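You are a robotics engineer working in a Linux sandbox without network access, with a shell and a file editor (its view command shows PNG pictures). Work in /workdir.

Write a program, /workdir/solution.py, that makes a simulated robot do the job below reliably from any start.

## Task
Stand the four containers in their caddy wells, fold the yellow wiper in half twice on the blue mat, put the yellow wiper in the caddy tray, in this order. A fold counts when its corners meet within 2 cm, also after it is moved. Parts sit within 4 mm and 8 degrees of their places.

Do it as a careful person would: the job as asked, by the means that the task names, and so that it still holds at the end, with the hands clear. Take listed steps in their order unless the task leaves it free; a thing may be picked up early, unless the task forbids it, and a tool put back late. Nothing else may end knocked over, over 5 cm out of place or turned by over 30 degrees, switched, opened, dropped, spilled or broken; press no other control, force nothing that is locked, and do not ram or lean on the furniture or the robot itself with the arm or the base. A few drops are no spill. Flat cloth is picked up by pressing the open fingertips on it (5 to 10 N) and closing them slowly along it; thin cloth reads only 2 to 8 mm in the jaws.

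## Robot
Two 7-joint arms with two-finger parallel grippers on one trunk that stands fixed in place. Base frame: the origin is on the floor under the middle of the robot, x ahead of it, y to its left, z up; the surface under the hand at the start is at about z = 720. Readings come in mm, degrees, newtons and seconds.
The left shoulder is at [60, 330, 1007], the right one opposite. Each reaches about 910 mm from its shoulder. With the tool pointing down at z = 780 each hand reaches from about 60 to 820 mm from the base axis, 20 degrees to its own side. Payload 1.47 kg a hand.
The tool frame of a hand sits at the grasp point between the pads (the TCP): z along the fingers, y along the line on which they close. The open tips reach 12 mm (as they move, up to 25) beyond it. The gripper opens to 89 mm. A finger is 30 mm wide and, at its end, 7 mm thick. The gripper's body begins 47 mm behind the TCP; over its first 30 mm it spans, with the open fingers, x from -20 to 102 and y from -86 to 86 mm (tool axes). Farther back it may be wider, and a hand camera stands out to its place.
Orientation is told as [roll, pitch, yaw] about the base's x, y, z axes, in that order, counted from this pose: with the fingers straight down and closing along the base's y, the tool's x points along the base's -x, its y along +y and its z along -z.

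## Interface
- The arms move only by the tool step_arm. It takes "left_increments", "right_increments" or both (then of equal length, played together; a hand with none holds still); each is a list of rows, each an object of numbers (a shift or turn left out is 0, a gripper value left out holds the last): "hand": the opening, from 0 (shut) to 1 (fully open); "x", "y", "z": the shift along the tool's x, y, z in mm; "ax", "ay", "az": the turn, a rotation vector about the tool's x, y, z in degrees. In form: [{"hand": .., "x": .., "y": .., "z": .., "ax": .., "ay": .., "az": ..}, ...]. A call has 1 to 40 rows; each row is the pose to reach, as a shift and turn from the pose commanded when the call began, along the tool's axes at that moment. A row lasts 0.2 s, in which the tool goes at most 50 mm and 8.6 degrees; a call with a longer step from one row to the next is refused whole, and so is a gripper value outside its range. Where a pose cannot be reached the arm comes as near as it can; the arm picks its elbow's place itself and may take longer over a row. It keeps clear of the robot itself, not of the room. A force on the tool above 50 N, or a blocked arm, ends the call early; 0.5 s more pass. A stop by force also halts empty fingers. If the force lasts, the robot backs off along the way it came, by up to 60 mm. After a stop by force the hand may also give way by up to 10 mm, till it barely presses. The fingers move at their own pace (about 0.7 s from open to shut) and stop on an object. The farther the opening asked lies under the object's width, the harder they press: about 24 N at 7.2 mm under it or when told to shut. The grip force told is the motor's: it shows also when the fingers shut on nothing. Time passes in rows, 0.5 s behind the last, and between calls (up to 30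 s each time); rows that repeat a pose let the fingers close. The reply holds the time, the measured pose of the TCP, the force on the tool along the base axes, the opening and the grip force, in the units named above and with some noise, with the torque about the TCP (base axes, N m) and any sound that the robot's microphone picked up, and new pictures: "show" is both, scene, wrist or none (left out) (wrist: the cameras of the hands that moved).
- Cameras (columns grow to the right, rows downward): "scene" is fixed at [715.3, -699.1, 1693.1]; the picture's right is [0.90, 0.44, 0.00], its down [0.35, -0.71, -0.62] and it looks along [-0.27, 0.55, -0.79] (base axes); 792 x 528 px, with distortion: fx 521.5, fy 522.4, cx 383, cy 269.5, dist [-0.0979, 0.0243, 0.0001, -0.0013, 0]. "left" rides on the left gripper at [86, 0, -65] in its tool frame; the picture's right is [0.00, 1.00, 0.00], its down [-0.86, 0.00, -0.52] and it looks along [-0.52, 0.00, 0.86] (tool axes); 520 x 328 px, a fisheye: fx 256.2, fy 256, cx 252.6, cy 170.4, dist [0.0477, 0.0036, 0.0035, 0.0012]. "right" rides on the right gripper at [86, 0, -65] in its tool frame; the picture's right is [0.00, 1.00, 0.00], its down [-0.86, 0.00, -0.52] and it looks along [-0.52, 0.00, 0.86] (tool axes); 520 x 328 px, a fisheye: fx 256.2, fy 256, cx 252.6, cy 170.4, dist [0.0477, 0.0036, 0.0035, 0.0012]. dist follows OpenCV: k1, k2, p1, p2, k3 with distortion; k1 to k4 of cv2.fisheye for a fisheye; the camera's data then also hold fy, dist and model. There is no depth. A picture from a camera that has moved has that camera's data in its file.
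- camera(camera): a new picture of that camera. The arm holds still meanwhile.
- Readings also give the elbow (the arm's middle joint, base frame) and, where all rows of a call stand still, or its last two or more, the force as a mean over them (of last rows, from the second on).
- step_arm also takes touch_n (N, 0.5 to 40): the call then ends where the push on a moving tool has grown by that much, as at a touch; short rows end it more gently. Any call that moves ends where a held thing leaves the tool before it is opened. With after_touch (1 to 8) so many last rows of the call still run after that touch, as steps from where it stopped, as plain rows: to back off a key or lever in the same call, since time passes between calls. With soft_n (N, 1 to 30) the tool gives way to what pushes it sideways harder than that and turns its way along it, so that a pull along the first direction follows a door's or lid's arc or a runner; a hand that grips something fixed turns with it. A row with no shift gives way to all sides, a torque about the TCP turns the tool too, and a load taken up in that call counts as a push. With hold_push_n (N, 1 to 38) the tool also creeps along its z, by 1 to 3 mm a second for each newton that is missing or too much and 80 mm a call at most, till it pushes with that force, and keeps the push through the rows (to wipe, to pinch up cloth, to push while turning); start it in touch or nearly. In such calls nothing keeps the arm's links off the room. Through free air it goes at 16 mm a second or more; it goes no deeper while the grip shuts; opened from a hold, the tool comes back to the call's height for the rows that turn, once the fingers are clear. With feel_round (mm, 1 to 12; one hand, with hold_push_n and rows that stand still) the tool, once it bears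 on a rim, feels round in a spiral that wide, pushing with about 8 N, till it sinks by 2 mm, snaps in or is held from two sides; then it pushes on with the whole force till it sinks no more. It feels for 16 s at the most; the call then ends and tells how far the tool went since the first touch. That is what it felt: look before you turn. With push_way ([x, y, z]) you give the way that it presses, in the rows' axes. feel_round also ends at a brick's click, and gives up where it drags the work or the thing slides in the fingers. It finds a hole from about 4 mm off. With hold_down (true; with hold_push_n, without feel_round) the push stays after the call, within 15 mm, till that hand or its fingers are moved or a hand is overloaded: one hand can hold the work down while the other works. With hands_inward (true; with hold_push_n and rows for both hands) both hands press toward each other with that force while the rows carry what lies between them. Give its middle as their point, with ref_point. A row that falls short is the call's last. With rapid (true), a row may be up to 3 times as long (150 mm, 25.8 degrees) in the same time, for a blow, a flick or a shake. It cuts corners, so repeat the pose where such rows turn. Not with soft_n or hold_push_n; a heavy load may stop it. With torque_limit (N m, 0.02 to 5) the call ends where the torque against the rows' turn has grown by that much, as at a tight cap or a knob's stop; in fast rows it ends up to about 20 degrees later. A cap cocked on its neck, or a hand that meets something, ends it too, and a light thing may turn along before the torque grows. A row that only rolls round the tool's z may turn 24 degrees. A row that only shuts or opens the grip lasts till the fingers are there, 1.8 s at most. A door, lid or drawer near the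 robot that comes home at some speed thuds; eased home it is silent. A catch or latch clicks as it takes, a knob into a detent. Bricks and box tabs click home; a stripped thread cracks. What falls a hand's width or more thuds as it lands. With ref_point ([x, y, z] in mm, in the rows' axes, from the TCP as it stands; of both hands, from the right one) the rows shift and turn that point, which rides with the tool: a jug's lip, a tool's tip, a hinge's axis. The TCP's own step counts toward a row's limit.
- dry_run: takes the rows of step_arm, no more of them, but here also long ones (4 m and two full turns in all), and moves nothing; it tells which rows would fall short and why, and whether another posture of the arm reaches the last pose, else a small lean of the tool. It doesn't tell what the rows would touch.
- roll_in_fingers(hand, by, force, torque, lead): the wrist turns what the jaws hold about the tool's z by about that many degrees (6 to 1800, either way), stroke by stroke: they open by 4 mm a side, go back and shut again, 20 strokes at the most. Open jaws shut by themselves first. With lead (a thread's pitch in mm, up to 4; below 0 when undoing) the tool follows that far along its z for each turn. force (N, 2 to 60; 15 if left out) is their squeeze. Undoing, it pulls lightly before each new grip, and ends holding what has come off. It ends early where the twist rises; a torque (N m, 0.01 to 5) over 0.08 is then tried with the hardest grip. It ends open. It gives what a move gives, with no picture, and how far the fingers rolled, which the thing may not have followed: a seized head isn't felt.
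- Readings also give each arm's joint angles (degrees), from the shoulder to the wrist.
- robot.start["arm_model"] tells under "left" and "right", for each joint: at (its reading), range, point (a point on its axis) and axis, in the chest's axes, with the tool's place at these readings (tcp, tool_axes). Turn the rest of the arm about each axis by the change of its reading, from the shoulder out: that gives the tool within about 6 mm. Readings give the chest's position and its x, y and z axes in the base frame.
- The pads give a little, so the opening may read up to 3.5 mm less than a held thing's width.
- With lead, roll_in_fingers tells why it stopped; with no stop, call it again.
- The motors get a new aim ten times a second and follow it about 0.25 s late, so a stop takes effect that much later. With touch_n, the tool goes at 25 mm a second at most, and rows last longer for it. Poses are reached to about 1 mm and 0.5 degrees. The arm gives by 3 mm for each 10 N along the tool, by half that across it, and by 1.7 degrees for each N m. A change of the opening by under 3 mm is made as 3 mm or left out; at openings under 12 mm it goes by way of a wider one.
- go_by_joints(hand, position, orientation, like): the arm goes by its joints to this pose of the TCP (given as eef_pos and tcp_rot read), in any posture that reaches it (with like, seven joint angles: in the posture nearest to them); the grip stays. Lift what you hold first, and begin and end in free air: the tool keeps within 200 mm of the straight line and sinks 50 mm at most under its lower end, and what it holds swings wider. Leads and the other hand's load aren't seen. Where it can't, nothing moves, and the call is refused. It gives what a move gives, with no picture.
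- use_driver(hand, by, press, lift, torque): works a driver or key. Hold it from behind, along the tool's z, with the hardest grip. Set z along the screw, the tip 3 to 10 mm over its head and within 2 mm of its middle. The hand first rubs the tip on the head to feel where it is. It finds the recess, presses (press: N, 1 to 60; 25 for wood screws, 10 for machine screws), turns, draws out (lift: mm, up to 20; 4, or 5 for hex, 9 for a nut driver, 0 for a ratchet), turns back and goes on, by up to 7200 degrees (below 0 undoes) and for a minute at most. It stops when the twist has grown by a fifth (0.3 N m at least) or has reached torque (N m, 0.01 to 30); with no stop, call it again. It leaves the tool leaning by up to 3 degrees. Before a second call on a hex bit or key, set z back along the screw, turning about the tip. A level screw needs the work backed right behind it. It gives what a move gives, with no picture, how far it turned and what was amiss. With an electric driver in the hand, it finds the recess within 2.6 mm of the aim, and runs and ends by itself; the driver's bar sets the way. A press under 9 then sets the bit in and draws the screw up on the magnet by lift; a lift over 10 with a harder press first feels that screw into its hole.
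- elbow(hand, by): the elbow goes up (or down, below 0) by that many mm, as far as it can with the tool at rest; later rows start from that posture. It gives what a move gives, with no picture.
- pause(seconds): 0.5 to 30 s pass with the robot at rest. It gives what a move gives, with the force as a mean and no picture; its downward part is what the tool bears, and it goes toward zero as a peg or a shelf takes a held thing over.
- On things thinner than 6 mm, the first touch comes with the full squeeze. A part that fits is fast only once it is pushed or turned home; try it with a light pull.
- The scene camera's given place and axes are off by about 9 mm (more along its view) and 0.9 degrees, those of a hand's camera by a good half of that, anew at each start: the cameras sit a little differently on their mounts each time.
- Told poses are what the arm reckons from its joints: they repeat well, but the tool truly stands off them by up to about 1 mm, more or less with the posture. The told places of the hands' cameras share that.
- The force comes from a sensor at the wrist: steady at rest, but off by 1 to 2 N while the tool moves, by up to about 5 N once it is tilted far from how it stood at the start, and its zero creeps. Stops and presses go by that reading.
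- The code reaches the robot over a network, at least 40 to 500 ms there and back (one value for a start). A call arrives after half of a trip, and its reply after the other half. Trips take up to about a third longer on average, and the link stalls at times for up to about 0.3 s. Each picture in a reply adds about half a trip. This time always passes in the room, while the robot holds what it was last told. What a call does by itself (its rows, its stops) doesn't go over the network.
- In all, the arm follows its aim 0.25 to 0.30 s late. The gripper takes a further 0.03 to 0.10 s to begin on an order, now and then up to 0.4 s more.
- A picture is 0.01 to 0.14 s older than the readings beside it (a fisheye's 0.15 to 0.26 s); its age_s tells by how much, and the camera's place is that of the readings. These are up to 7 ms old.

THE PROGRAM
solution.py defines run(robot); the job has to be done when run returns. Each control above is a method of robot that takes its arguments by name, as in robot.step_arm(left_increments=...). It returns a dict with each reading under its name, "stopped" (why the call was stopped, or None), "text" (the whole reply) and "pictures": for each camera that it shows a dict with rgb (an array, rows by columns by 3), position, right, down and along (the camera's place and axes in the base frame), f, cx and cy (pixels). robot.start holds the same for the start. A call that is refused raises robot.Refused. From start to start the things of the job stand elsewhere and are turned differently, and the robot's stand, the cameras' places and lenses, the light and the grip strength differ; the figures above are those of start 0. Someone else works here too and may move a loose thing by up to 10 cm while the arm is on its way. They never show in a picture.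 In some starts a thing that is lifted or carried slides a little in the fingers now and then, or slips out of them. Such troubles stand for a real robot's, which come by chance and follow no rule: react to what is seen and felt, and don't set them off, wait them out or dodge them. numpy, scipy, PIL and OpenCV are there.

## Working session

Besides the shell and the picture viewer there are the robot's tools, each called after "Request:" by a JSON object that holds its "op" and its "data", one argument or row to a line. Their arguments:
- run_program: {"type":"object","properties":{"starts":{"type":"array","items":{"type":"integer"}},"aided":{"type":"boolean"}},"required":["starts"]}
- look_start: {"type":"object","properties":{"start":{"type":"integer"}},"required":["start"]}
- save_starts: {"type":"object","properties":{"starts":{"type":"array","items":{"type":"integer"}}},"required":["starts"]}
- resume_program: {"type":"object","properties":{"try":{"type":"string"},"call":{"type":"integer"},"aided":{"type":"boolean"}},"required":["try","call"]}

Start 0 reads:
t: 0.0
left_eef_pos: [398.5, 235.2, 1040.8]
left_tcp_rot: [-0.1, 0.1, 0.1]
left_force: [0.0, 0.0, 0.0]
left_wrist_torque: [0.0, 0.0, 0.0]
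left_grip_width: 88.8
left_gripper_force: 0.1
left_joint angles: [36.3, -26.2, -16.9, 128.7, -7.4, 76.6, -157.1]
left_elbow: [1.0, 392.0, 1292.0]
right_eef_pos: [436.4, -154.5, 1013.8]
right_tcp_rot: [0.0, 0.0, 0.0]
right_force: [0.0, 0.0, 0.0]
right_wrist_torque: [0.0, 0.0, 0.0]
right_grip_width: 88.8
right_gripper_force: 0.1
right_joint angles: [83.2, -20.3, -51.1, 121.3, -16.5, 72.4, -141.0]
right_elbow: [91.9, -404.9, 1293.0]
chest position: [0.0, -0.1, 1006.9]
chest axes: [[1.0, 0.0, 0.0], [0.0, 1.0, 0.0], [0.0, 0.0, 1.0]]
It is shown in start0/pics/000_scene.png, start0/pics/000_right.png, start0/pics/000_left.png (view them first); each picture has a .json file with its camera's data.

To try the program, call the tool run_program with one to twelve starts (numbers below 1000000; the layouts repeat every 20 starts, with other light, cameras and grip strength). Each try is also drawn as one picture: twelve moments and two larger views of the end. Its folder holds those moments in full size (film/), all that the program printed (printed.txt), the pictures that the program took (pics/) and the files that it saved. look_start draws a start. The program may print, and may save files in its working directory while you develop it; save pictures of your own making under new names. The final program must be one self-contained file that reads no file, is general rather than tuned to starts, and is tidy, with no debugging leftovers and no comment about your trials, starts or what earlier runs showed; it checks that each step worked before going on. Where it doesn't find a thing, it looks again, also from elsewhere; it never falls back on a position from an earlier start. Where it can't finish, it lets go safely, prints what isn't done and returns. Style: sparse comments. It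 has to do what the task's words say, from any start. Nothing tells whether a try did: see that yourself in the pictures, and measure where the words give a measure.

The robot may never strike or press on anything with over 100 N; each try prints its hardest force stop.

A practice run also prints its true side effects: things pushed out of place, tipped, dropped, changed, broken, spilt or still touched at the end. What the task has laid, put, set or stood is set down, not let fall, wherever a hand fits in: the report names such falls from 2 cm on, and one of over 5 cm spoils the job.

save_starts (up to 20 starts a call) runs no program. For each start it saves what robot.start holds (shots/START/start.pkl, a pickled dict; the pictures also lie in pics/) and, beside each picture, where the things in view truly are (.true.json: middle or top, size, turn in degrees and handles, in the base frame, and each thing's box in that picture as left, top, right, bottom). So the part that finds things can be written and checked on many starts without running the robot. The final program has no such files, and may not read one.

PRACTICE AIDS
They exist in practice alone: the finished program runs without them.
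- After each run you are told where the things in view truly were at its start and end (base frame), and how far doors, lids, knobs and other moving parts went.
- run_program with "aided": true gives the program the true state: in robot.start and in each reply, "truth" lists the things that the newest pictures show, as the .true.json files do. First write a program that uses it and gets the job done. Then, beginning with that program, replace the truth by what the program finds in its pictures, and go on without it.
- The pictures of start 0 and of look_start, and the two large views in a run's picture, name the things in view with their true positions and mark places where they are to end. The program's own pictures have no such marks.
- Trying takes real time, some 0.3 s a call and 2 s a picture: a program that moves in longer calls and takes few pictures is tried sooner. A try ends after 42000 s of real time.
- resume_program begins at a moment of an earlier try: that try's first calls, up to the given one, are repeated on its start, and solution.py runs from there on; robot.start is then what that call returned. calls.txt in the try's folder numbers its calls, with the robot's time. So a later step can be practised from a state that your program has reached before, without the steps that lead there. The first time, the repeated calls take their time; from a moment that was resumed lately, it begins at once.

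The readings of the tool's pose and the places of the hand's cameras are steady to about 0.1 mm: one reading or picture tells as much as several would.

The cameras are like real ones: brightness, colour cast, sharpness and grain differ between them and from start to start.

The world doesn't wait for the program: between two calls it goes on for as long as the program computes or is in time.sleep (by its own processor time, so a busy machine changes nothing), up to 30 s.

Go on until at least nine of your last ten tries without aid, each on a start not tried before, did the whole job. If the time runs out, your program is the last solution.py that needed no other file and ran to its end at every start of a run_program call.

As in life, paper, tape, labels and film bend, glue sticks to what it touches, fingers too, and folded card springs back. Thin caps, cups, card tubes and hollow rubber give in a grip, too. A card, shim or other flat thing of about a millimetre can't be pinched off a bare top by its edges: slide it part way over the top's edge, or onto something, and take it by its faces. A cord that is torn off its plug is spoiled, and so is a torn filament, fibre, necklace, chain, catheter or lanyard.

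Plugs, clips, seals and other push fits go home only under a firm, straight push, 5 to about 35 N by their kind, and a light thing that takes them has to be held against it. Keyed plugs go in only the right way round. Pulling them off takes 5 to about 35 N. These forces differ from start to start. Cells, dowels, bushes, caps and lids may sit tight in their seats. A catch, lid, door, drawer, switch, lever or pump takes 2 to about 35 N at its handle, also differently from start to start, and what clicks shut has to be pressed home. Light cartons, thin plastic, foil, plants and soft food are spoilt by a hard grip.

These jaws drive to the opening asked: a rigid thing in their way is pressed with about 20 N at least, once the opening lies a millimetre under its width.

```bash
cd /workdir; ls -laR . | head -50; cat start0/pics/*.json; nproc; free -g; python3 -c "import cv2, scipy, numpy, sys; print(cv2.__version__, scipy.__version__, numpy.__version__, sys.version)"; pip list 2>/dev/null
```

```text
.:
total 16
drwxr-xr-x  4 agent agent 4096 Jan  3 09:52 .
drwxr-xr-x 22 root  root  4096 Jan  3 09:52 ..
drwxr-xr-x  2 agent agent 4096 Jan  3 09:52 pics
drwxr-xr-x  3 agent agent 4096 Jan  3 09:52 start0

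./pics:
total 8
drwxr-xr-x 2 agent agent 4096 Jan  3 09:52 .
drwxr-xr-x 4 agent agent 4096 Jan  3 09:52 ..

./start0:
total 12
drwxr-xr-x 3 agent agent 4096 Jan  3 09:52 .
drwxr-xr-x 4 agent agent 4096 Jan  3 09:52 ..
drwxr-xr-x 2 agent agent 4096 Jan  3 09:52 pics

./start0/pics:
total 1196
drwxr-xr-x 2 agent agent   4096 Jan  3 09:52 .
drwxr-xr-x 3 agent agent   4096 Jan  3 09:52 ..
-rw-r--r-- 1 agent agent    268 Jan  1  1970 000_left.json
-rw-r--r-- 1 agent agent 235224 Jan  1  1970 000_left.png
-rw-r--r-- 1 agent agent    270 Jan  1  1970 000_right.json
-rw-r--r-- 1 agent agent 224437 Jan  1  1970 000_right.png
-rw-r--r-- 1 agent agent    274 Jan  1  1970 000_scene.json
-rw-r--r-- 1 agent agent 740231 Jan  1  1970 000_scene.png
{"position": [312.0, 235.3, 1105.9], "right": [-0.0007, 1.0, -0.0028], "down": [0.8558, 0.002, 0.5173], "along": [0.5173, -0.002, -0.8558], "f": 256.2, "cx": 252.6, "cy": 170.4, "fy": 256.0, "dist": [0.0477, 0.0036, 0.0035, 0.0012], "model": "fisheye", "age_s": 0.212}{"position": [349.3, -155.0, 1078.8], "right": [0.0004, 1.0, -0.0013], "down": [0.8549, 0.0003, 0.5189], "along": [0.5189, -0.0013, -0.8549], "f": 256.2, "cx": 252.6, "cy": 170.4, "fy": 256.0, "dist": [0.0477, 0.0036, 0.0035, 0.0012], "model": "fisheye", "age_s": 0.164}{"position": [715.3, -699.1, 1693.1], "right": [0.8966, 0.4429, 0.0], "down": [0.3486, -0.7057, -0.6168], "along": [-0.2732, 0.553, -0.7871], "f": 521.5, "cx": 383.0, "cy": 269.5, "fy": 522.4, "dist": [-0.0979, 0.0243, 0.0001, -0.0013, 0], "model": "radial", "age_s": 0.094}2
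               total        used        free      shared  buff/cache   available
Mem:               3           0           3           0           0           3
Swap:              0           0           0
4.12.0 1.16.1 2.3.5 3.13.15 (main, Aug  5 2026, 12:25:43) [GCC 15.3.0]
```

View /workdir/start0/pics/000_scene.png

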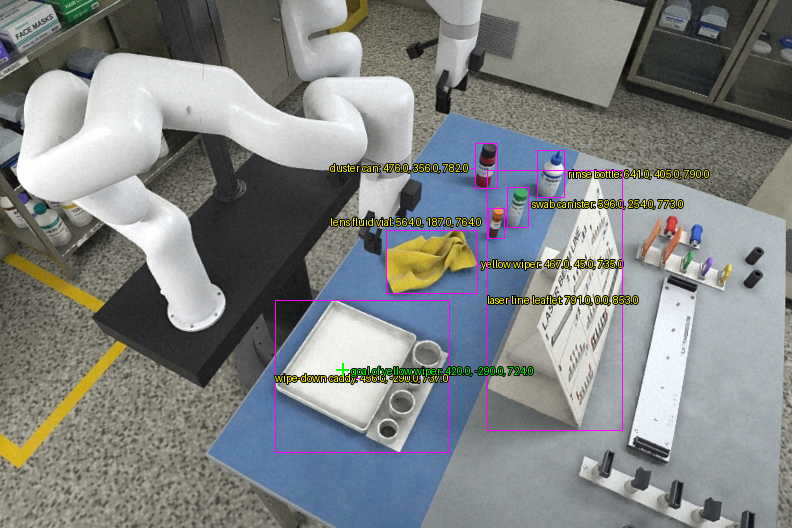

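View /workdir/start0/pics/000_right.png

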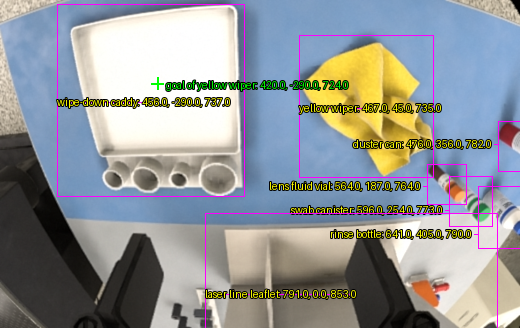

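View /workdir/start0/pics/000_left.png

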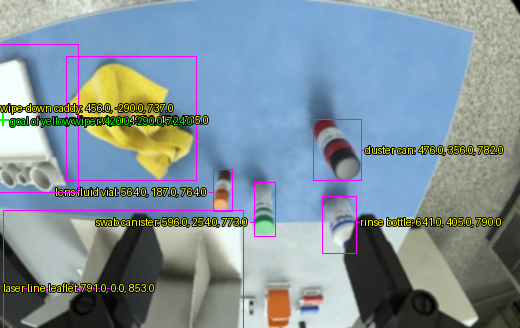

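Request:
{"op": "save_starts", "data": {
  "starts": [0,1,2,3,4,5,6,7,8,9,10,11,12,13,14,15,16,17,18,19]
}}

```text
shots/0: start.pkl, pics/000_scene.true.json, pics/000_right.true.json, pics/000_left.true.json
shots/1: start.pkl, pics/000_scene.true.json, pics/000_right.true.json, pics/000_left.true.json
shots/2: start.pkl, pics/000_scene.true.json, pics/000_right.true.json, pics/000_left.true.json
shots/3: start.pkl, pics/000_scene.true.json, pics/000_right.true.json, pics/000_left.true.json
shots/4: start.pkl, pics/000_scene.true.json, pics/000_right.true.json, pics/000_left.true.json
shots/5: start.pkl, pics/000_scene.true.json, pics/000_right.true.json, pics/000_left.true.json
shots/6: start.pkl, pics/000_scene.true.json, pics/000_right.true.json, pics/000_left.true.json
shots/7: start.pkl, pics/000_scene.true.json, pics/000_right.true.json, pics/000_left.true.json
shots/8: start.pkl, pics/000_scene.true.json, pics/000_right.true.json, pics/000_left.true.json
shots/9: start.pkl, pics/000_scene.true.json, pics/000_right.true.json, pics/000_left.true.json
shots/10: start.pkl, pics/000_scene.true.json, pics/000_right.true.json, pics/000_left.true.json
shots/11: start.pkl, pics/000_scene.true.json, pics/000_right.true.json, pics/000_left.true.json
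shots/12: start.pkl, pics/000_scene.true.json, pics/000_right.true.json, pics/000_left.true.json
shots/13: start.pkl, pics/000_scene.true.json, pics/000_right.true.json, pics/000_left.true.json
shots/14: start.pkl, pics/000_scene.true.json, pics/000_right.true.json, pics/000_left.true.json
shots/15: start.pkl, pics/000_scene.true.json, pics/000_right.true.json, pics/000_left.true.json
shots/16: start.pkl, pics/000_scene.true.json, pics/000_right.true.json, pics/000_left.true.json
shots/17: start.pkl, pics/000_scene.true.json, pics/000_right.true.json, pics/000_left.true.json
shots/18: start.pkl, pics/000_scene.true.json, pics/000_right.true.json, pics/000_left.true.json
shots/19: start.pkl, pics/000_scene.true.json, pics/000_right.true.json, pics/000_left.true.json
```

```bash
cd /workdir; ls -R shots/0; cat shots/0/pics/000_scene.true.json; echo; cat shots/0/pics/000_left.true.json; python3 -c "
import pickle
s=pickle.load(open('shots/0/start.pkl','rb'))
for k,v in s.items():
    if k!='pictures': print(k, ':', v)
for k,v in s['pictures'].items():
    print(k, {a:(b if a!='rgb' else b.shape) for a,b in v.items()})
"
```

```text
shots/0:
pics
start.pkl

shots/0/pics:
000_left.json
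000_left.png
000_left.true.json
000_right.json
000_right.png
000_right.true.json
000_scene.json
000_scene.png
000_scene.true.json
{"time_s": 0.0, "things": [{"name": "rinse bottle", "centre": [641.0, 405.0, 790.0], "size": [51.0, 51.0, 140.0], "yaw": -30.0, "tilt": 0, "foot_top_z": [720.0, 860.0], "box": [537, 150, 564, 197]}, {"name": "swab canister", "centre": [596.0, 254.0, 773.0], "size": [33.0, 33.0, 106.0], "yaw": 19.0, "tilt": 0, "foot_top_z": [720.0, 826.0], "box": [507, 187, 528, 227]}, {"name": "duster can", "centre": [476.0, 356.0, 782.0], "size": [41.0, 41.0, 125.0], "yaw": 165.0, "tilt": 0, "foot_top_z": [720.0, 845.0], "box": [475, 143, 497, 188]}, {"name": "lens fluid vial", "centre": [564.0, 187.0, 764.0], "size": [23.0, 23.0, 88.0], "yaw": -22.0, "tilt": 0, "foot_top_z": [720.0, 808.0], "box": [488, 208, 504, 238]}, {"name": "yellow wiper", "centre": [467.0, 45.0, 735.0], "corners": [[486.0, 138.0, 730.0], [357.0, 7.0, 737.0], [425.0, -86.0, 721.0], [565.0, 67.0, 740.0]], "top_z": 771.0, "own_corners": [[489.0, 86.0, 721.0], [565.0, 67.0, 740.0], [402.0, -49.0, 721.0], [407.0, 104.0, 721.0]], "lies_open": 0.3, "box": [386, 230, 477, 293]}, {"name": "blue mat", "top": [480.0, 20.0, 720.0], "size": [1190.0, 410.0], "yaw": -90.0}, {"name": "caddy tray", "top": [420.0, -290.0, 724.0], "size": [224.0, 196.0], "yaw": -90.0}, {"name": "wipe-down caddy", "centre": [456.0, -290.0, 737.0], "size": [234.0, 278.0, 34.0], "yaw": -90.0, "tilt": 0, "foot_top_z": [720.0, 754.0], "box": [275, 300, 449, 452]}, {"name": "laser line leaflet", "centre": [791.0, 0.0, 853.0], "size": [420.0, 193.0, 265.0], "yaw": 90.0, "tilt": 0, "foot_top_z": [720.0, 985.0], "box": [487, 170, 622, 430]}]}
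{"time_s": 0.0, "things": [{"name": "rinse bottle", "centre": [641.0, 405.0, 790.0], "size": [51.0, 51.0, 140.0], "yaw": -30.0, "tilt": 0, "foot_top_z": [720.0, 860.0], "box": [322, 196, 356, 253]}, {"name": "swab canister", "centre": [596.0, 254.0, 773.0], "size": [33.0, 33.0, 106.0], "yaw": 19.0, "tilt": 0, "foot_top_z": [720.0, 826.0], "box": [254, 182, 275, 236]}, {"name": "duster can", "centre": [476.0, 356.0, 782.0], "size": [41.0, 41.0, 125.0], "yaw": 165.0, "tilt": 0, "foot_top_z": [720.0, 845.0], "box": [313, 119, 361, 180]}, {"name": "lens fluid vial", "centre": [564.0, 187.0, 764.0], "size": [23.0, 23.0, 88.0], "yaw": -22.0, "tilt": 0, "foot_top_z": [720.0, 808.0], "box": [213, 169, 232, 211]}, {"name": "yellow wiper", "centre": [467.0, 45.0, 735.0], "corners": [[486.0, 138.0, 730.0], [357.0, 7.0, 737.0], [425.0, -86.0, 721.0], [565.0, 67.0, 740.0]], "top_z": 771.0, "own_corners": [[489.0, 86.0, 721.0], [565.0, 67.0, 740.0], [402.0, -49.0, 721.0], [407.0, 104.0, 721.0]], "lies_open": 0.3, "box": [66, 56, 196, 180]}, {"name": "blue mat", "top": [480.0, 20.0, 720.0], "size": [1190.0, 410.0], "yaw": -90.0}, {"name": "caddy tray", "top": [420.0, -290.0, 724.0], "size": [224.0, 196.0], "yaw": -90.0}, {"name": "wipe-down caddy", "centre": [456.0, -290.0, 737.0], "size": [234.0, 278.0, 34.0], "yaw": -90.0, "tilt": 0, "foot_top_z": [720.0, 754.0], "box": [-55, 44, 78, 192]}, {"name": "laser line leaflet", "centre": [791.0, 0.0, 853.0], "size": [420.0, 193.0, 265.0], "yaw": 90.0, "tilt": 0, "foot_top_z": [720.0, 985.0], "box": [3, 210, 243, 362]}]}stopped : None
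text : t: 0.0
left_eef_pos: [398.5, 235.2, 1040.8]
left_tcp_rot: [-0.1, 0.1, 0.1]
left_force: [0.0, 0.0, 0.0]
left_wrist_torque: [0.0, 0.0, 0.0]
left_grip_width: 88.8
left_gripper_force: 0.1
left_joint angles: [36.3, -26.2, -16.9, 128.7, -7.4, 76.6, -157.1]
left_elbow: [1.0, 392.0, 1292.0]
right_eef_pos: [436.4, -154.5, 1013.8]
right_tcp_rot: [0.0, 0.0, 0.0]
right_force: [0.0, 0.0, 0.0]
right_wrist_torque: [0.0, 0.0, 0.0]
right_grip_width: 88.8
right_gripper_force: 0.1
right_joint angles: [83.2, -20.3, -51.1, 121.3, -16.5, 72.4, -141.0]
right_elbow: [91.9, -404.9, 1293.0]
chest position: [0.0, -0.1, 1006.9]
chest axes: [[1.0, 0.0, 0.0], [0.0, 1.0, 0.0], [0.0, 0.0, 1.0]]
t : 0.0
left_eef_pos : [398.5, 235.2, 1040.8]
left_tcp_rot : [-0.1, 0.1, 0.1]
left_force : [0.0, 0.0, 0.0]
left_wrist_torque : [0.0, 0.0, 0.0]
left_grip_width : 88.8
left_gripper_force : 0.1
left_joint angles : [36.3, -26.2, -16.9, 128.7, -7.4, 76.6, -157.1]
left_elbow : [1.0, 392.0, 1292.0]
right_eef_pos : [436.4, -154.5, 1013.8]
right_tcp_rot : [0.0, 0.0, 0.0]
right_force : [0.0, 0.0, 0.0]
right_wrist_torque : [0.0, 0.0, 0.0]
right_grip_width : 88.8
right_gripper_force : 0.1
right_joint angles : [83.2, -20.3, -51.1, 121.3, -16.5, 72.4, -141.0]
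right_elbow : [91.9, -404.9, 1293.0]
chest position : [0.0, -0.1, 1006.9]
chest axes : [[1.0, 0.0, 0.0], [0.0, 1.0, 0.0], [0.0, 0.0, 1.0]]
arm_model : {'left': {'at': [36.34, -26.16, -16.88, 128.66, -7.44, 76.65, -157.06], 'range': [[-175.0, 175.0], [-116.0, 118.0], [-175.0, 175.0], [-3.0, 181.0], [-175.0, 175.0], [-95.0, 178.0], [-175.0, 175.0]], 'point': [[60.0, 330.0, 0.0], [60.0, 330.0, 0.0], [-44.0, 406.5, 263.0], [1.3, 392.1, 285.1], [328.7, 265.1, 280.6], [328.7, 265.1, 280.6], [398.6, 235.4, 183.6]], 'axis': [[0.0, 0.0, -1.0], [0.5926, 0.8055, 0.0], [0.3551, -0.2612, -0.8976], [0.3572, 0.9252, -0.128], [-0.8964, 0.3781, 0.2314], [0.3881, 0.9216, -0.0021], [0.0012, 0.0018, 1.0]], 'slides': [False, False, False, False, False, False, False], 'tcp': [398.4, 235.2, 33.8], 'tool_axes': [[-1.0, -0.0017, 0.0012], [-0.0017, 1.0, -0.0018], [-0.0012, -0.0018, -1.0]]}, 'right': {'at': [83.22, -20.27, -51.09, 121.35, -16.46, 72.39, -140.99], 'range': [[-175.0, 175.0], [-116.0, 118.0], [-175.0, 175.0], [-3.0, 181.0], [-175.0, 175.0], [-95.0, 178.0], [-175.0, 175.0]], 'point': [[60.0, -330.0, 0.0], [60.0, -330.0, 0.0], [48.0, -430.8, 274.9], [92.2, -404.9, 286.3], [377.1, -202.2, 253.6], [377.1, -202.2, 253.6], [436.2, -154.4, 156.7]], 'axis': [[0.0, 0.0, 1.0], [-0.993, 0.118, 0.0], [-0.0409, -0.344, 0.9381], [-0.5376, 0.799, 0.2696], [0.7405, 0.6002, -0.3022], [-0.6298, 0.7767, -0.0006], [0.0006, -0.0002, -1.0]], 'slides': [False, False, False, False, False, False, False], 'tcp': [436.3, -154.4, 6.9], 'tool_axes': [[-1.0, -0.0005, -0.0006], [-0.0005, 1.0, -0.0002], [0.0006, -0.0002, -1.0]]}}
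scene {'position': array([ 715.3, -699.1, 1693.1]), 'right': array([0.8966, 0.4429, 0.    ]), 'down': array([ 0.3486, -0.7057, -0.6168]), 'along': array([-0.2732,  0.553 , -0.7871]), 'f': 521.5, 'cx': 383.0, 'cy': 269.5, 'fy': 522.4, 'dist': array([-0.0979,  0.0243,  0.0001, -0.0013,  0.    ]), 'model': 'radial', 'age_s': 0.094, 'rgb': (528, 792, 3)}
right {'position': array([ 349.3, -155. , 1078.8]), 'right': array([ 4.0e-04,  1.0e+00, -1.3e-03]), 'down': array([8.549e-01, 3.000e-04, 5.189e-01]), 'along': array([ 0.5189, -0.0013, -0.8549]), 'f': 256.2, 'cx': 252.6, 'cy': 170.4, 'fy': 256.0, 'dist': array([0.0477, 0.0036, 0.0035, 0.0012]), 'model': 'fisheye', 'age_s': 0.164, 'rgb': (328, 520, 3)}
left {'position': array([ 312. ,  235.3, 1105.9]), 'right': array([-7.0e-04,  1.0e+00, -2.8e-03]), 'down': array([0.8558, 0.002 , 0.5173]), 'along': array([ 0.5173, -0.002 , -0.8558]), 'f': 256.2, 'cx': 252.6, 'cy': 170.4, 'fy': 256.0, 'dist': array([0.0477, 0.0036, 0.0035, 0.0012]), 'model': 'fisheye', 'age_s': 0.212, 'rgb': (328, 520, 3)}
```

```bash
cd /workdir; mkdir -p dev; cat > dev/sheet.py <<'E'
import pickle, json, cv2, numpy as np
for cam in ['scene','left','right']:
  for g in range(0,20,4 if cam=='scene' else 10):
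    ims=[]
    n=4 if cam=='scene' else 10
    for s in range(g,g+n):
        im=pickle.load(open(f'shots/{s}/start.pkl','rb'))['pictures'][cam]['rgb'][:,:,::-1].copy()
        cv2.putText(im,str(s),(5,25),0,1,(0,0,255),2)
        ims.append(im)
    if cam=='scene':
        sh=np.vstack([np.hstack(ims[:2]),np.hstack(ims[2:])])
    else:
        ims+= [np.zeros_like(ims[0])]*2
        sh=np.vstack([np.hstack(ims[i:i+3]) for i in range(0,12,3)])
    cv2.imwrite(f'dev/sheet_{cam}_{g}.png',sh)
for s in range(20):
    th={}
    for cam in ['scene','left','right']:
        for t in json.load(open(f'shots/{s}/pics/000_{cam}.true.json'))['things']: th[t['name']]=t
    st=pickle.load(open(f'shots/{s}/start.pkl','rb'))
    print('--',s, st['left_eef_pos'], st['right_eef_pos'], st['pictures']['scene']['position'], st['chest position'])
    for k,t in sorted(th.items()):
        print('   ',k, t.get('centre',t.get('top')), t.get('size'), t.get('yaw'), t.get('lies_open',''), t.get('own_corners',''), t.get('top_z',''))
E
python3 dev/sheet.py
```

```text
-- 0 [398.5, 235.2, 1040.8] [436.4, -154.5, 1013.8] [ 715.3 -699.1 1693.1] [0.0, -0.1, 1006.9]
    blue mat [480.0, 20.0, 720.0] [1190.0, 410.0] -90.0   
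    caddy tray [420.0, -290.0, 724.0] [224.0, 196.0] -90.0   
    duster can [476.0, 356.0, 782.0] [41.0, 41.0, 125.0] 165.0   
    laser line leaflet [791.0, 0.0, 853.0] [420.0, 193.0, 265.0] 90.0   
    lens fluid vial [564.0, 187.0, 764.0] [23.0, 23.0, 88.0] -22.0   
    rinse bottle [641.0, 405.0, 790.0] [51.0, 51.0, 140.0] -30.0   
    swab canister [596.0, 254.0, 773.0] [33.0, 33.0, 106.0] 19.0   
    wipe-down caddy [456.0, -290.0, 737.0] [234.0, 278.0, 34.0] -90.0   
    yellow wiper [467.0, 45.0, 735.0] None None 0.3 [[489.0, 86.0, 721.0], [565.0, 67.0, 740.0], [402.0, -49.0, 721.0], [407.0, 104.0, 721.0]] 771.0
-- 1 [429.2, 173.8, 1024.1] [448.9, -230.0, 993.2] [1122.7 -352.7 1667.4] [-0.0, -0.1, 1007.0]
    blue mat [430.0, -80.0, 720.0] [1190.0, 410.0] -90.0   
    caddy tray [370.0, -390.0, 724.0] [224.0, 196.0] -90.0   
    duster can [453.0, 232.0, 782.0] [41.0, 41.0, 125.0] -147.0   
    laser line leaflet [741.0, -100.0, 853.0] [420.0, 193.0, 265.0] 90.0   
    lens fluid vial [318.0, 339.0, 764.0] [23.0, 23.0, 88.0] -117.0   
    rinse bottle [343.0, 126.0, 790.0] [51.0, 51.0, 140.0] -60.0   
    swab canister [566.0, 89.0, 773.0] [33.0, 33.0, 106.0] -132.0   
    wipe-down caddy [406.0, -390.0, 737.0] [234.0, 278.0, 34.0] -90.0   
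    yellow wiper [400.0, -111.0, 734.0] None None 0.31 [[453.0, -55.0, 721.0], [497.0, -142.0, 741.0], [294.0, -183.0, 721.0], [370.0, -31.0, 721.0]] 764.0
-- 2 [466.7, 646.7, 1005.5] [528.8, -300.2, 1020.9] [1138.8 -137.7 1848.1] [0.1, 0.1, 1007.0]
    blue mat [530.0, -130.0, 720.0] [1190.0, 410.0] -90.0   
    caddy tray [470.0, -440.0, 724.0] [224.0, 196.0] -90.0   
    duster can [476.0, 4.0, 782.0] [41.0, 41.0, 125.0] 101.0   
    laser line leaflet [841.0, -150.0, 853.0] [420.0, 193.0, 265.0] 90.0   
    lens fluid vial [697.0, 252.0, 764.0] [23.0, 23.0, 88.0] -51.0   
    rinse bottle [534.0, 233.0, 790.0] [51.0, 51.0, 140.0] 167.0   
    swab canister [510.0, 351.0, 773.0] [33.0, 33.0, 106.0] 172.0   
    wipe-down caddy [506.0, -440.0, 737.0] [234.0, 278.0, 34.0] -90.0   
    yellow wiper [505.0, -146.0, 736.0] None None 0.31 [[585.0, -83.0, 721.0], [602.0, -179.0, 734.0], [393.0, -183.0, 721.0], [498.0, -63.0, 721.0]] 782.0
-- 3 [442.5, 135.5, 1006.9] [432.7, -161.7, 1005.5] [1492.8 -420.9 1822.1] [-0.1, -0.0, 1007.1]
    blue mat [480.0, -80.0, 720.0] [1190.0, 410.0] -90.0   
    caddy tray [420.0, -390.0, 724.0] [224.0, 196.0] -90.0   
    duster can [370.0, 259.0, 782.0] [41.0, 41.0, 125.0] 65.0   
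    laser line leaflet [791.0, -100.0, 853.0] [420.0, 193.0, 265.0] 90.0   
    lens fluid vial [484.0, 249.0, 764.0] [23.0, 23.0, 88.0] -131.0   
    rinse bottle [569.0, 283.0, 790.0] [51.0, 51.0, 140.0] 109.0   
    swab canister [333.0, 131.0, 773.0] [33.0, 33.0, 106.0] -21.0   
    wipe-down caddy [456.0, -390.0, 737.0] [234.0, 278.0, 34.0] -90.0   
    yellow wiper [445.0, -79.0, 733.0] None None 0.29 [[469.0, -35.0, 721.0], [539.0, -48.0, 736.0], [379.0, -173.0, 722.0], [384.0, -20.0, 721.0]] 776.0
-- 4 [464.2, 441.3, 1055.6] [459.1, -57.7, 967.2] [1030.1 -590.7 2050.3] [0.1, -0.1, 1007.1]
    blue mat [480.0, 70.0, 720.0] [1190.0, 410.0] -90.0   
    caddy tray [420.0, -240.0, 724.0] [224.0, 196.0] -90.0   
    duster can [426.0, 246.0, 782.0] [41.0, 41.0, 125.0] -12.0   
    laser line leaflet [791.0, 50.0, 853.0] [420.0, 193.0, 265.0] 90.0   
    lens fluid vial [636.0, 189.0, 764.0] [23.0, 23.0, 88.0] 6.0   
    rinse bottle [343.0, 574.0, 790.0] [51.0, 51.0, 140.0] -36.0   
    swab canister [376.0, 434.0, 773.0] [33.0, 33.0, 106.0] 156.0   
    wipe-down caddy [456.0, -240.0, 737.0] [234.0, 278.0, 34.0] -90.0   
    yellow wiper [407.0, 59.0, 734.0] None None 0.33 [[439.0, 111.0, 721.0], [511.0, 81.0, 739.0], [327.0, -43.0, 721.0], [357.0, 141.0, 721.0]] 773.0
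-- 5 [493.5, 314.1, 1002.8] [436.0, -154.0, 1044.1] [1080.6 -467.4 1671.5] [-0.0, 0.1, 1007.0]
    blue mat [480.0, -30.0, 720.0] [1190.0, 410.0] -90.0   
    caddy tray [420.0, -340.0, 724.0] [224.0, 196.0] -90.0   
    duster can [348.0, 412.0, 782.0] [41.0, 41.0, 125.0] 9.0   
    lens fluid vial [419.0, 354.0, 764.0] [23.0, 23.0, 88.0] 172.0   
    rinse bottle [411.0, 227.0, 790.0] [51.0, 51.0, 140.0] -65.0   
    swab canister [332.0, 317.0, 773.0] [33.0, 33.0, 106.0] 1.0   
    wipe-down caddy [456.0, -340.0, 737.0] [234.0, 278.0, 34.0] -90.0   
    yellow wiper [429.0, -39.0, 734.0] None None 0.3 [[459.0, 0.0, 721.0], [528.0, -42.0, 733.0], [341.0, -135.0, 721.0], [395.0, 35.0, 721.0]] 775.0
-- 6 [442.7, 135.3, 994.8] [420.7, -192.3, 1011.6] [1043.   520.  1528.8] [0.0, -0.1, 1007.2]
    blue mat [430.0, -80.0, 720.0] [1190.0, 410.0] -90.0   
    caddy tray [370.0, -390.0, 724.0] [224.0, 196.0] -90.0   
    duster can [234.0, 170.0, 782.0] [41.0, 41.0, 125.0] 155.0   
    laser line leaflet [741.0, -100.0, 853.0] [420.0, 193.0, 265.0] 90.0   
    lens fluid vial [296.0, 182.0, 764.0] [23.0, 23.0, 88.0] -133.0   
    rinse bottle [402.0, 107.0, 790.0] [51.0, 51.0, 140.0] -30.0   
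    swab canister [481.0, 242.0, 773.0] [33.0, 33.0, 106.0] 169.0   
    wipe-down caddy [406.0, -390.0, 737.0] [234.0, 278.0, 34.0] -90.0   
    yellow wiper [373.0, -86.0, 734.0] None None 0.3 [[412.0, -49.0, 721.0], [462.0, -110.0, 733.0], [278.0, -150.0, 721.0], [330.0, -8.0, 721.0]] 769.0
-- 7 [478.4, 237.5, 970.9] [440.9, -139.7, 1060.8] [1085.9 -238.6 1761.6] [0.3, 0.3, 1007.0]
    blue mat [480.0, -30.0, 720.0] [1190.0, 410.0] -90.0   
    caddy tray [420.0, -340.0, 724.0] [224.0, 196.0] -90.0   
    duster can [385.0, 156.0, 782.0] [41.0, 41.0, 125.0] -163.0   
    lens fluid vial [570.0, 149.0, 764.0] [23.0, 23.0, 88.0] 13.0   
    rinse bottle [607.0, 231.0, 790.0] [51.0, 51.0, 140.0] -11.0   
    swab canister [372.0, 426.0, 773.0] [33.0, 33.0, 106.0] -63.0   
    wipe-down caddy [456.0, -340.0, 737.0] [234.0, 278.0, 34.0] -90.0   
    yellow wiper [453.0, -56.0, 735.0] None None 0.31 [[494.0, -26.0, 721.0], [547.0, -91.0, 743.0], [344.0, -120.0, 721.0], [435.0, 29.0, 721.0]] 772.0
-- 8 [448.6, 288.4, 1046.1] [461.0, -35.4, 989.9] [ 863.8 -685.  1601.3] [0.1, -0.0, 1006.9]
    blue mat [430.0, 20.0, 720.0] [1190.0, 410.0] -90.0   
    caddy tray [370.0, -290.0, 724.0] [224.0, 196.0] -90.0   
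    duster can [613.0, 354.0, 782.0] [41.0, 41.0, 125.0] -7.0   
    laser line leaflet [741.0, 0.0, 853.0] [420.0, 193.0, 265.0] 90.0   
    lens fluid vial [450.0, 501.0, 764.0] [23.0, 23.0, 88.0] -173.0   
    rinse bottle [385.0, 395.0, 790.0] [51.0, 51.0, 140.0] 132.0   
    swab canister [558.0, 196.0, 773.0] [33.0, 33.0, 106.0] -23.0   
    wipe-down caddy [406.0, -290.0, 737.0] [234.0, 278.0, 34.0] -90.0   
    yellow wiper [450.0, 49.0, 735.0] None None 0.3 [[500.0, 98.0, 721.0], [548.0, 21.0, 739.0], [340.0, -13.0, 721.0], [441.0, 128.0, 721.0]] 777.0
-- 9 [380.5, 263.7, 1065.6] [458.7, -60.6, 1020.0] [ 242.9 -955.3 1444.3] [-0.2, -0.1, 1007.0]
    blue mat [480.0, 20.0, 720.0] [1190.0, 410.0] -90.0   
    caddy tray [420.0, -290.0, 724.0] [224.0, 196.0] -90.0   
    duster can [406.0, 232.0, 782.0] [41.0, 41.0, 125.0] -95.0   
    laser line leaflet [791.0, 0.0, 853.0] [420.0, 193.0, 265.0] 90.0   
    lens fluid vial [314.0, 409.0, 764.0] [23.0, 23.0, 88.0] 160.0   
    rinse bottle [328.0, 243.0, 790.0] [51.0, 51.0, 140.0] 29.0   
    swab canister [602.0, 323.0, 773.0] [33.0, 33.0, 106.0] 162.0   
    wipe-down caddy [456.0, -290.0, 737.0] [234.0, 278.0, 34.0] -90.0   
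    yellow wiper [424.0, 18.0, 734.0] None None 0.31 [[455.0, 95.0, 721.0], [523.0, 17.0, 737.0], [347.0, -81.0, 721.0], [370.0, 85.0, 721.0]] 766.0
-- 10 [475.2, 242.7, 968.5] [487.2, -155.5, 961.3] [1006.1 -744.2 1513.2] [0.1, -0.1, 1007.1]
    blue mat [480.0, -30.0, 720.0] [1190.0, 410.0] -90.0   
    caddy tray [420.0, -340.0, 724.0] [224.0, 196.0] -90.0   
    duster can [368.0, 360.0, 782.0] [41.0, 41.0, 125.0] -30.0   
    laser line leaflet [791.0, -50.0, 853.0] [420.0, 193.0, 265.0] 90.0   
    lens fluid vial [503.0, 161.0, 764.0] [23.0, 23.0, 88.0] -130.0   
    rinse bottle [489.0, 323.0, 790.0] [51.0, 51.0, 140.0] 167.0   
    swab canister [549.0, 109.0, 773.0] [33.0, 33.0, 106.0] 19.0   
    wipe-down caddy [456.0, -340.0, 737.0] [234.0, 278.0, 34.0] -90.0   
    yellow wiper [430.0, -32.0, 737.0] None None 0.3 [[449.0, 29.0, 721.0], [531.0, -13.0, 735.0], [369.0, -139.0, 721.0], [372.0, 30.0, 721.0]] 774.0
-- 11 [453.5, 91.8, 971.7] [590.7, -261.1, 970.2] [ 989.9 -300.5 1791.7] [0.1, 0.1, 1007.1]
    blue mat [430.0, -80.0, 720.0] [1190.0, 410.0] -90.0   
    caddy tray [370.0, -390.0, 724.0] [224.0, 196.0] -90.0   
    cradle mount [953.0, -380.0, 758.0] [32.0, 19.0, 64.0] 90.0   
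    duster can [408.0, 229.0, 782.0] [41.0, 41.0, 125.0] 72.0   
    laser line leaflet [741.0, -100.0, 853.0] [420.0, 193.0, 265.0] 90.0   
    lens fluid vial [556.0, 65.0, 764.0] [23.0, 23.0, 88.0] -154.0   
    rinse bottle [325.0, 71.0, 790.0] [51.0, 51.0, 140.0] 104.0   
    slide mount [891.0, -380.0, 756.0] [15.0, 45.0, 60.0] 180.0   
    swab canister [535.0, 246.0, 773.0] [33.0, 33.0, 106.0] 48.0   
    wipe-down caddy [406.0, -390.0, 737.0] [234.0, 278.0, 34.0] -90.0   
    yellow wiper [420.0, -60.0, 735.0] None None 0.31 [[440.0, -10.0, 721.0], [520.0, -27.0, 735.0], [356.0, -165.0, 721.0], [357.0, 6.0, 721.0]] 773.0
-- 12 [443.8, 675.1, 1002.2] [416.6, -201.9, 1022.5] [1165.4  434.9 1750.1] [-0.0, -0.1, 1007.1]
    blue mat [580.0, -80.0, 720.0] [1190.0, 410.0] -90.0   
    caddy tray [520.0, -390.0, 724.0] [224.0, 196.0] -90.0   
    duster can [514.0, 211.0, 782.0] [41.0, 41.0, 125.0] -150.0   
    lens fluid vial [526.0, 380.0, 764.0] [23.0, 23.0, 88.0] -162.0   
    rinse bottle [627.0, 77.0, 790.0] [51.0, 51.0, 140.0] -165.0   
    swab canister [665.0, 244.0, 773.0] [33.0, 33.0, 106.0] -160.0   
    wipe-down caddy [556.0, -390.0, 737.0] [234.0, 278.0, 34.0] -90.0   
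    yellow wiper [501.0, -25.0, 735.0] None None 0.29 [[545.0, 47.0, 721.0], [588.0, -50.0, 729.0], [402.0, -99.0, 722.0], [487.0, 52.0, 722.0]] 785.0
-- 13 [410.9, 212.5, 1063.0] [481.2, -185.7, 984.9] [1207.6 -282.1 1772.2] [0.1, -0.1, 1006.9]
    blue mat [630.0, -30.0, 720.0] [1190.0, 410.0] -90.0   
    caddy tray [570.0, -340.0, 724.0] [224.0, 196.0] -90.0   
    duster can [573.0, 107.0, 782.0] [41.0, 41.0, 125.0] 47.0   
    lens fluid vial [525.0, 190.0, 764.0] [23.0, 23.0, 88.0] 122.0   
    rinse bottle [541.0, 324.0, 790.0] [51.0, 51.0, 140.0] 76.0   
    swab canister [665.0, 438.0, 773.0] [33.0, 33.0, 106.0] 163.0   
    wipe-down caddy [606.0, -340.0, 737.0] [234.0, 278.0, 34.0] -90.0   
    yellow wiper [642.0, -35.0, 736.0] None None 0.29 [[656.0, 39.0, 721.0], [734.0, -16.0, 743.0], [582.0, -142.0, 721.0], [589.0, 25.0, 721.0]] 773.0
-- 14 [202.5, 704.2, 1038.9] [459.0, 58.1, 974.0] [1105.2 -208.  1635.9] [-0.1, 0.2, 1007.0]
    blue mat [430.0, 70.0, 720.0] [1190.0, 410.0] -90.0   
    caddy tray [370.0, -240.0, 724.0] [224.0, 196.0] -90.0   
    duster can [529.0, 470.0, 782.0] [41.0, 41.0, 125.0] -180.0   
    laser line leaflet [741.0, 50.0, 853.0] [420.0, 193.0, 265.0] 90.0   
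    lens fluid vial [405.0, 590.0, 764.0] [23.0, 23.0, 88.0] -7.0   
    rinse bottle [330.0, 550.0, 790.0] [51.0, 51.0, 140.0] 102.0   
    swab canister [303.0, 318.0, 773.0] [33.0, 33.0, 106.0] -148.0   
    wipe-down caddy [406.0, -240.0, 737.0] [234.0, 278.0, 34.0] -90.0   
    yellow wiper [399.0, 60.0, 734.0] None None 0.29 [[440.0, 83.0, 721.0], [490.0, 24.0, 740.0], [284.0, 4.0, 721.0], [403.0, 140.0, 721.0]] 780.0
-- 15 [471.6, 250.8, 969.1] [482.9, -245.9, 988.7] [1136.1 -299.7 1707.8] [-0.1, -0.1, 1007.2]
    blue mat [480.0, -30.0, 720.0] [1190.0, 410.0] -90.0   
    caddy tray [420.0, -340.0, 724.0] [224.0, 196.0] -90.0   
    duster can [542.0, 188.0, 782.0] [41.0, 41.0, 125.0] -153.0   
    laser line leaflet [791.0, -50.0, 853.0] [420.0, 193.0, 265.0] 90.0   
    lens fluid vial [307.0, 248.0, 764.0] [23.0, 23.0, 88.0] 148.0   
    rinse bottle [551.0, 261.0, 790.0] [51.0, 51.0, 140.0] 93.0   
    swab canister [402.0, 114.0, 773.0] [33.0, 33.0, 106.0] -44.0   
    wipe-down caddy [456.0, -340.0, 737.0] [234.0, 278.0, 34.0] -90.0   
    yellow wiper [467.0, -33.0, 734.0] None None 0.31 [[512.0, 5.0, 721.0], [570.0, -52.0, 736.0], [359.0, -89.0, 722.0], [457.0, 53.0, 721.0]] 774.0
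-- 16 [478.5, 340.9, 1016.9] [455.9, -78.8, 1024.0] [ 112.1  955.5 1462.3] [-0.1, -0.0, 1007.0]
    blue mat [430.0, 20.0, 720.0] [1190.0, 410.0] -90.0   
    caddy tray [370.0, -290.0, 724.0] [224.0, 196.0] -90.0   
    duster can [446.0, 393.0, 782.0] [41.0, 41.0, 125.0] -52.0   
    laser line leaflet [741.0, 0.0, 853.0] [420.0, 193.0, 265.0] 90.0   
    lens fluid vial [314.0, 178.0, 764.0] [23.0, 23.0, 88.0] -99.0   
    rinse bottle [340.0, 244.0, 790.0] [51.0, 51.0, 140.0] -40.0   
    swab canister [326.0, 451.0, 773.0] [33.0, 33.0, 106.0] 107.0   
    wipe-down caddy [406.0, -290.0, 737.0] [234.0, 278.0, 34.0] -90.0   
    yellow wiper [390.0, 19.0, 735.0] None None 0.29 [[428.0, 70.0, 721.0], [482.0, 17.0, 740.0], [315.0, -55.0, 721.0], [341.0, 88.0, 721.0]] 776.0
-- 17 [467.8, 256.9, 965.3] [449.0, -112.0, 1011.3] [1231.7 -356.6 1647.5] [-0.1, 0.1, 1007.0]
    blue mat [530.0, -30.0, 720.0] [1190.0, 410.0] -90.0   
    caddy tray [470.0, -340.0, 724.0] [224.0, 196.0] -90.0   
    duster can [563.0, 140.0, 782.0] [41.0, 41.0, 125.0] -151.0   
    lens fluid vial [467.0, 288.0, 764.0] [23.0, 23.0, 88.0] -84.0   
    rinse bottle [724.0, 423.0, 790.0] [51.0, 51.0, 140.0] -171.0   
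    swab canister [587.0, 311.0, 773.0] [33.0, 33.0, 106.0] -24.0   
    wipe-down caddy [506.0, -340.0, 737.0] [234.0, 278.0, 34.0] -90.0   
    yellow wiper [460.0, -71.0, 735.0] None None 0.33 [[490.0, -8.0, 721.0], [555.0, -80.0, 732.0], [378.0, -155.0, 721.0], [401.0, 9.0, 721.0]] 779.0
-- 18 [594.0, 200.7, 958.5] [412.8, -209.3, 1028.0] [1413.2 -499.  1813.1] [0.2, -0.1, 1007.1]
    beam shield [920.0, 205.0, 775.0] [4.0, 56.0, 100.0] 180.0   
    blue mat [430.0, -80.0, 720.0] [1190.0, 410.0] -90.0   
    caddy tray [370.0, -390.0, 724.0] [224.0, 196.0] -90.0   
    duster can [272.0, 334.0, 782.0] [41.0, 41.0, 125.0] -44.0   
    filter slide [970.0, 205.0, 749.0] [6.0, 36.0, 48.0] 180.0   
    laser line leaflet [741.0, -100.0, 853.0] [420.0, 193.0, 265.0] 90.0   
    laser tube [918.0, 301.0, 745.0] [68.0, 27.0, 27.0] -90.0   
    lens fluid vial [305.0, 150.0, 764.0] [23.0, 23.0, 88.0] 95.0   
    rinse bottle [529.0, 176.0, 790.0] [51.0, 51.0, 140.0] 44.0   
    swab canister [480.0, 388.0, 773.0] [33.0, 33.0, 106.0] -3.0   
    wipe-down caddy [406.0, -390.0, 737.0] [234.0, 278.0, 34.0] -90.0   
    yellow wiper [376.0, -117.0, 736.0] None None 0.29 [[411.0, -73.0, 721.0], [469.0, -144.0, 736.0], [277.0, -194.0, 721.0], [353.0, -42.0, 721.0]] 770.0
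-- 19 [449.6, 108.9, 1009.5] [384.2, -258.3, 1065.5] [ 707.4 -904.1 1620.1] [-0.1, 0.1, 1007.0]
    blue mat [430.0, -130.0, 720.0] [1190.0, 410.0] -90.0   
    caddy tray [370.0, -440.0, 724.0] [224.0, 196.0] -90.0   
    duster can [412.0, 257.0, 782.0] [41.0, 41.0, 125.0] 147.0   
    laser line leaflet [741.0, -150.0, 853.0] [420.0, 193.0, 265.0] 90.0   
    lens fluid vial [278.0, 313.0, 764.0] [23.0, 23.0, 88.0] -142.0   
    rinse bottle [611.0, 225.0, 790.0] [51.0, 51.0, 140.0] 47.0   
    swab canister [396.0, 7.0, 773.0] [33.0, 33.0, 106.0] -69.0   
    wipe-down caddy [406.0, -440.0, 737.0] [234.0, 278.0, 34.0] -90.0   
    yellow wiper [387.0, -151.0, 736.0] None None 0.3 [[418.0, -104.0, 721.0], [475.0, -167.0, 734.0], [302.0, -249.0, 721.0], [351.0, -72.0, 721.0]] 787.0
```

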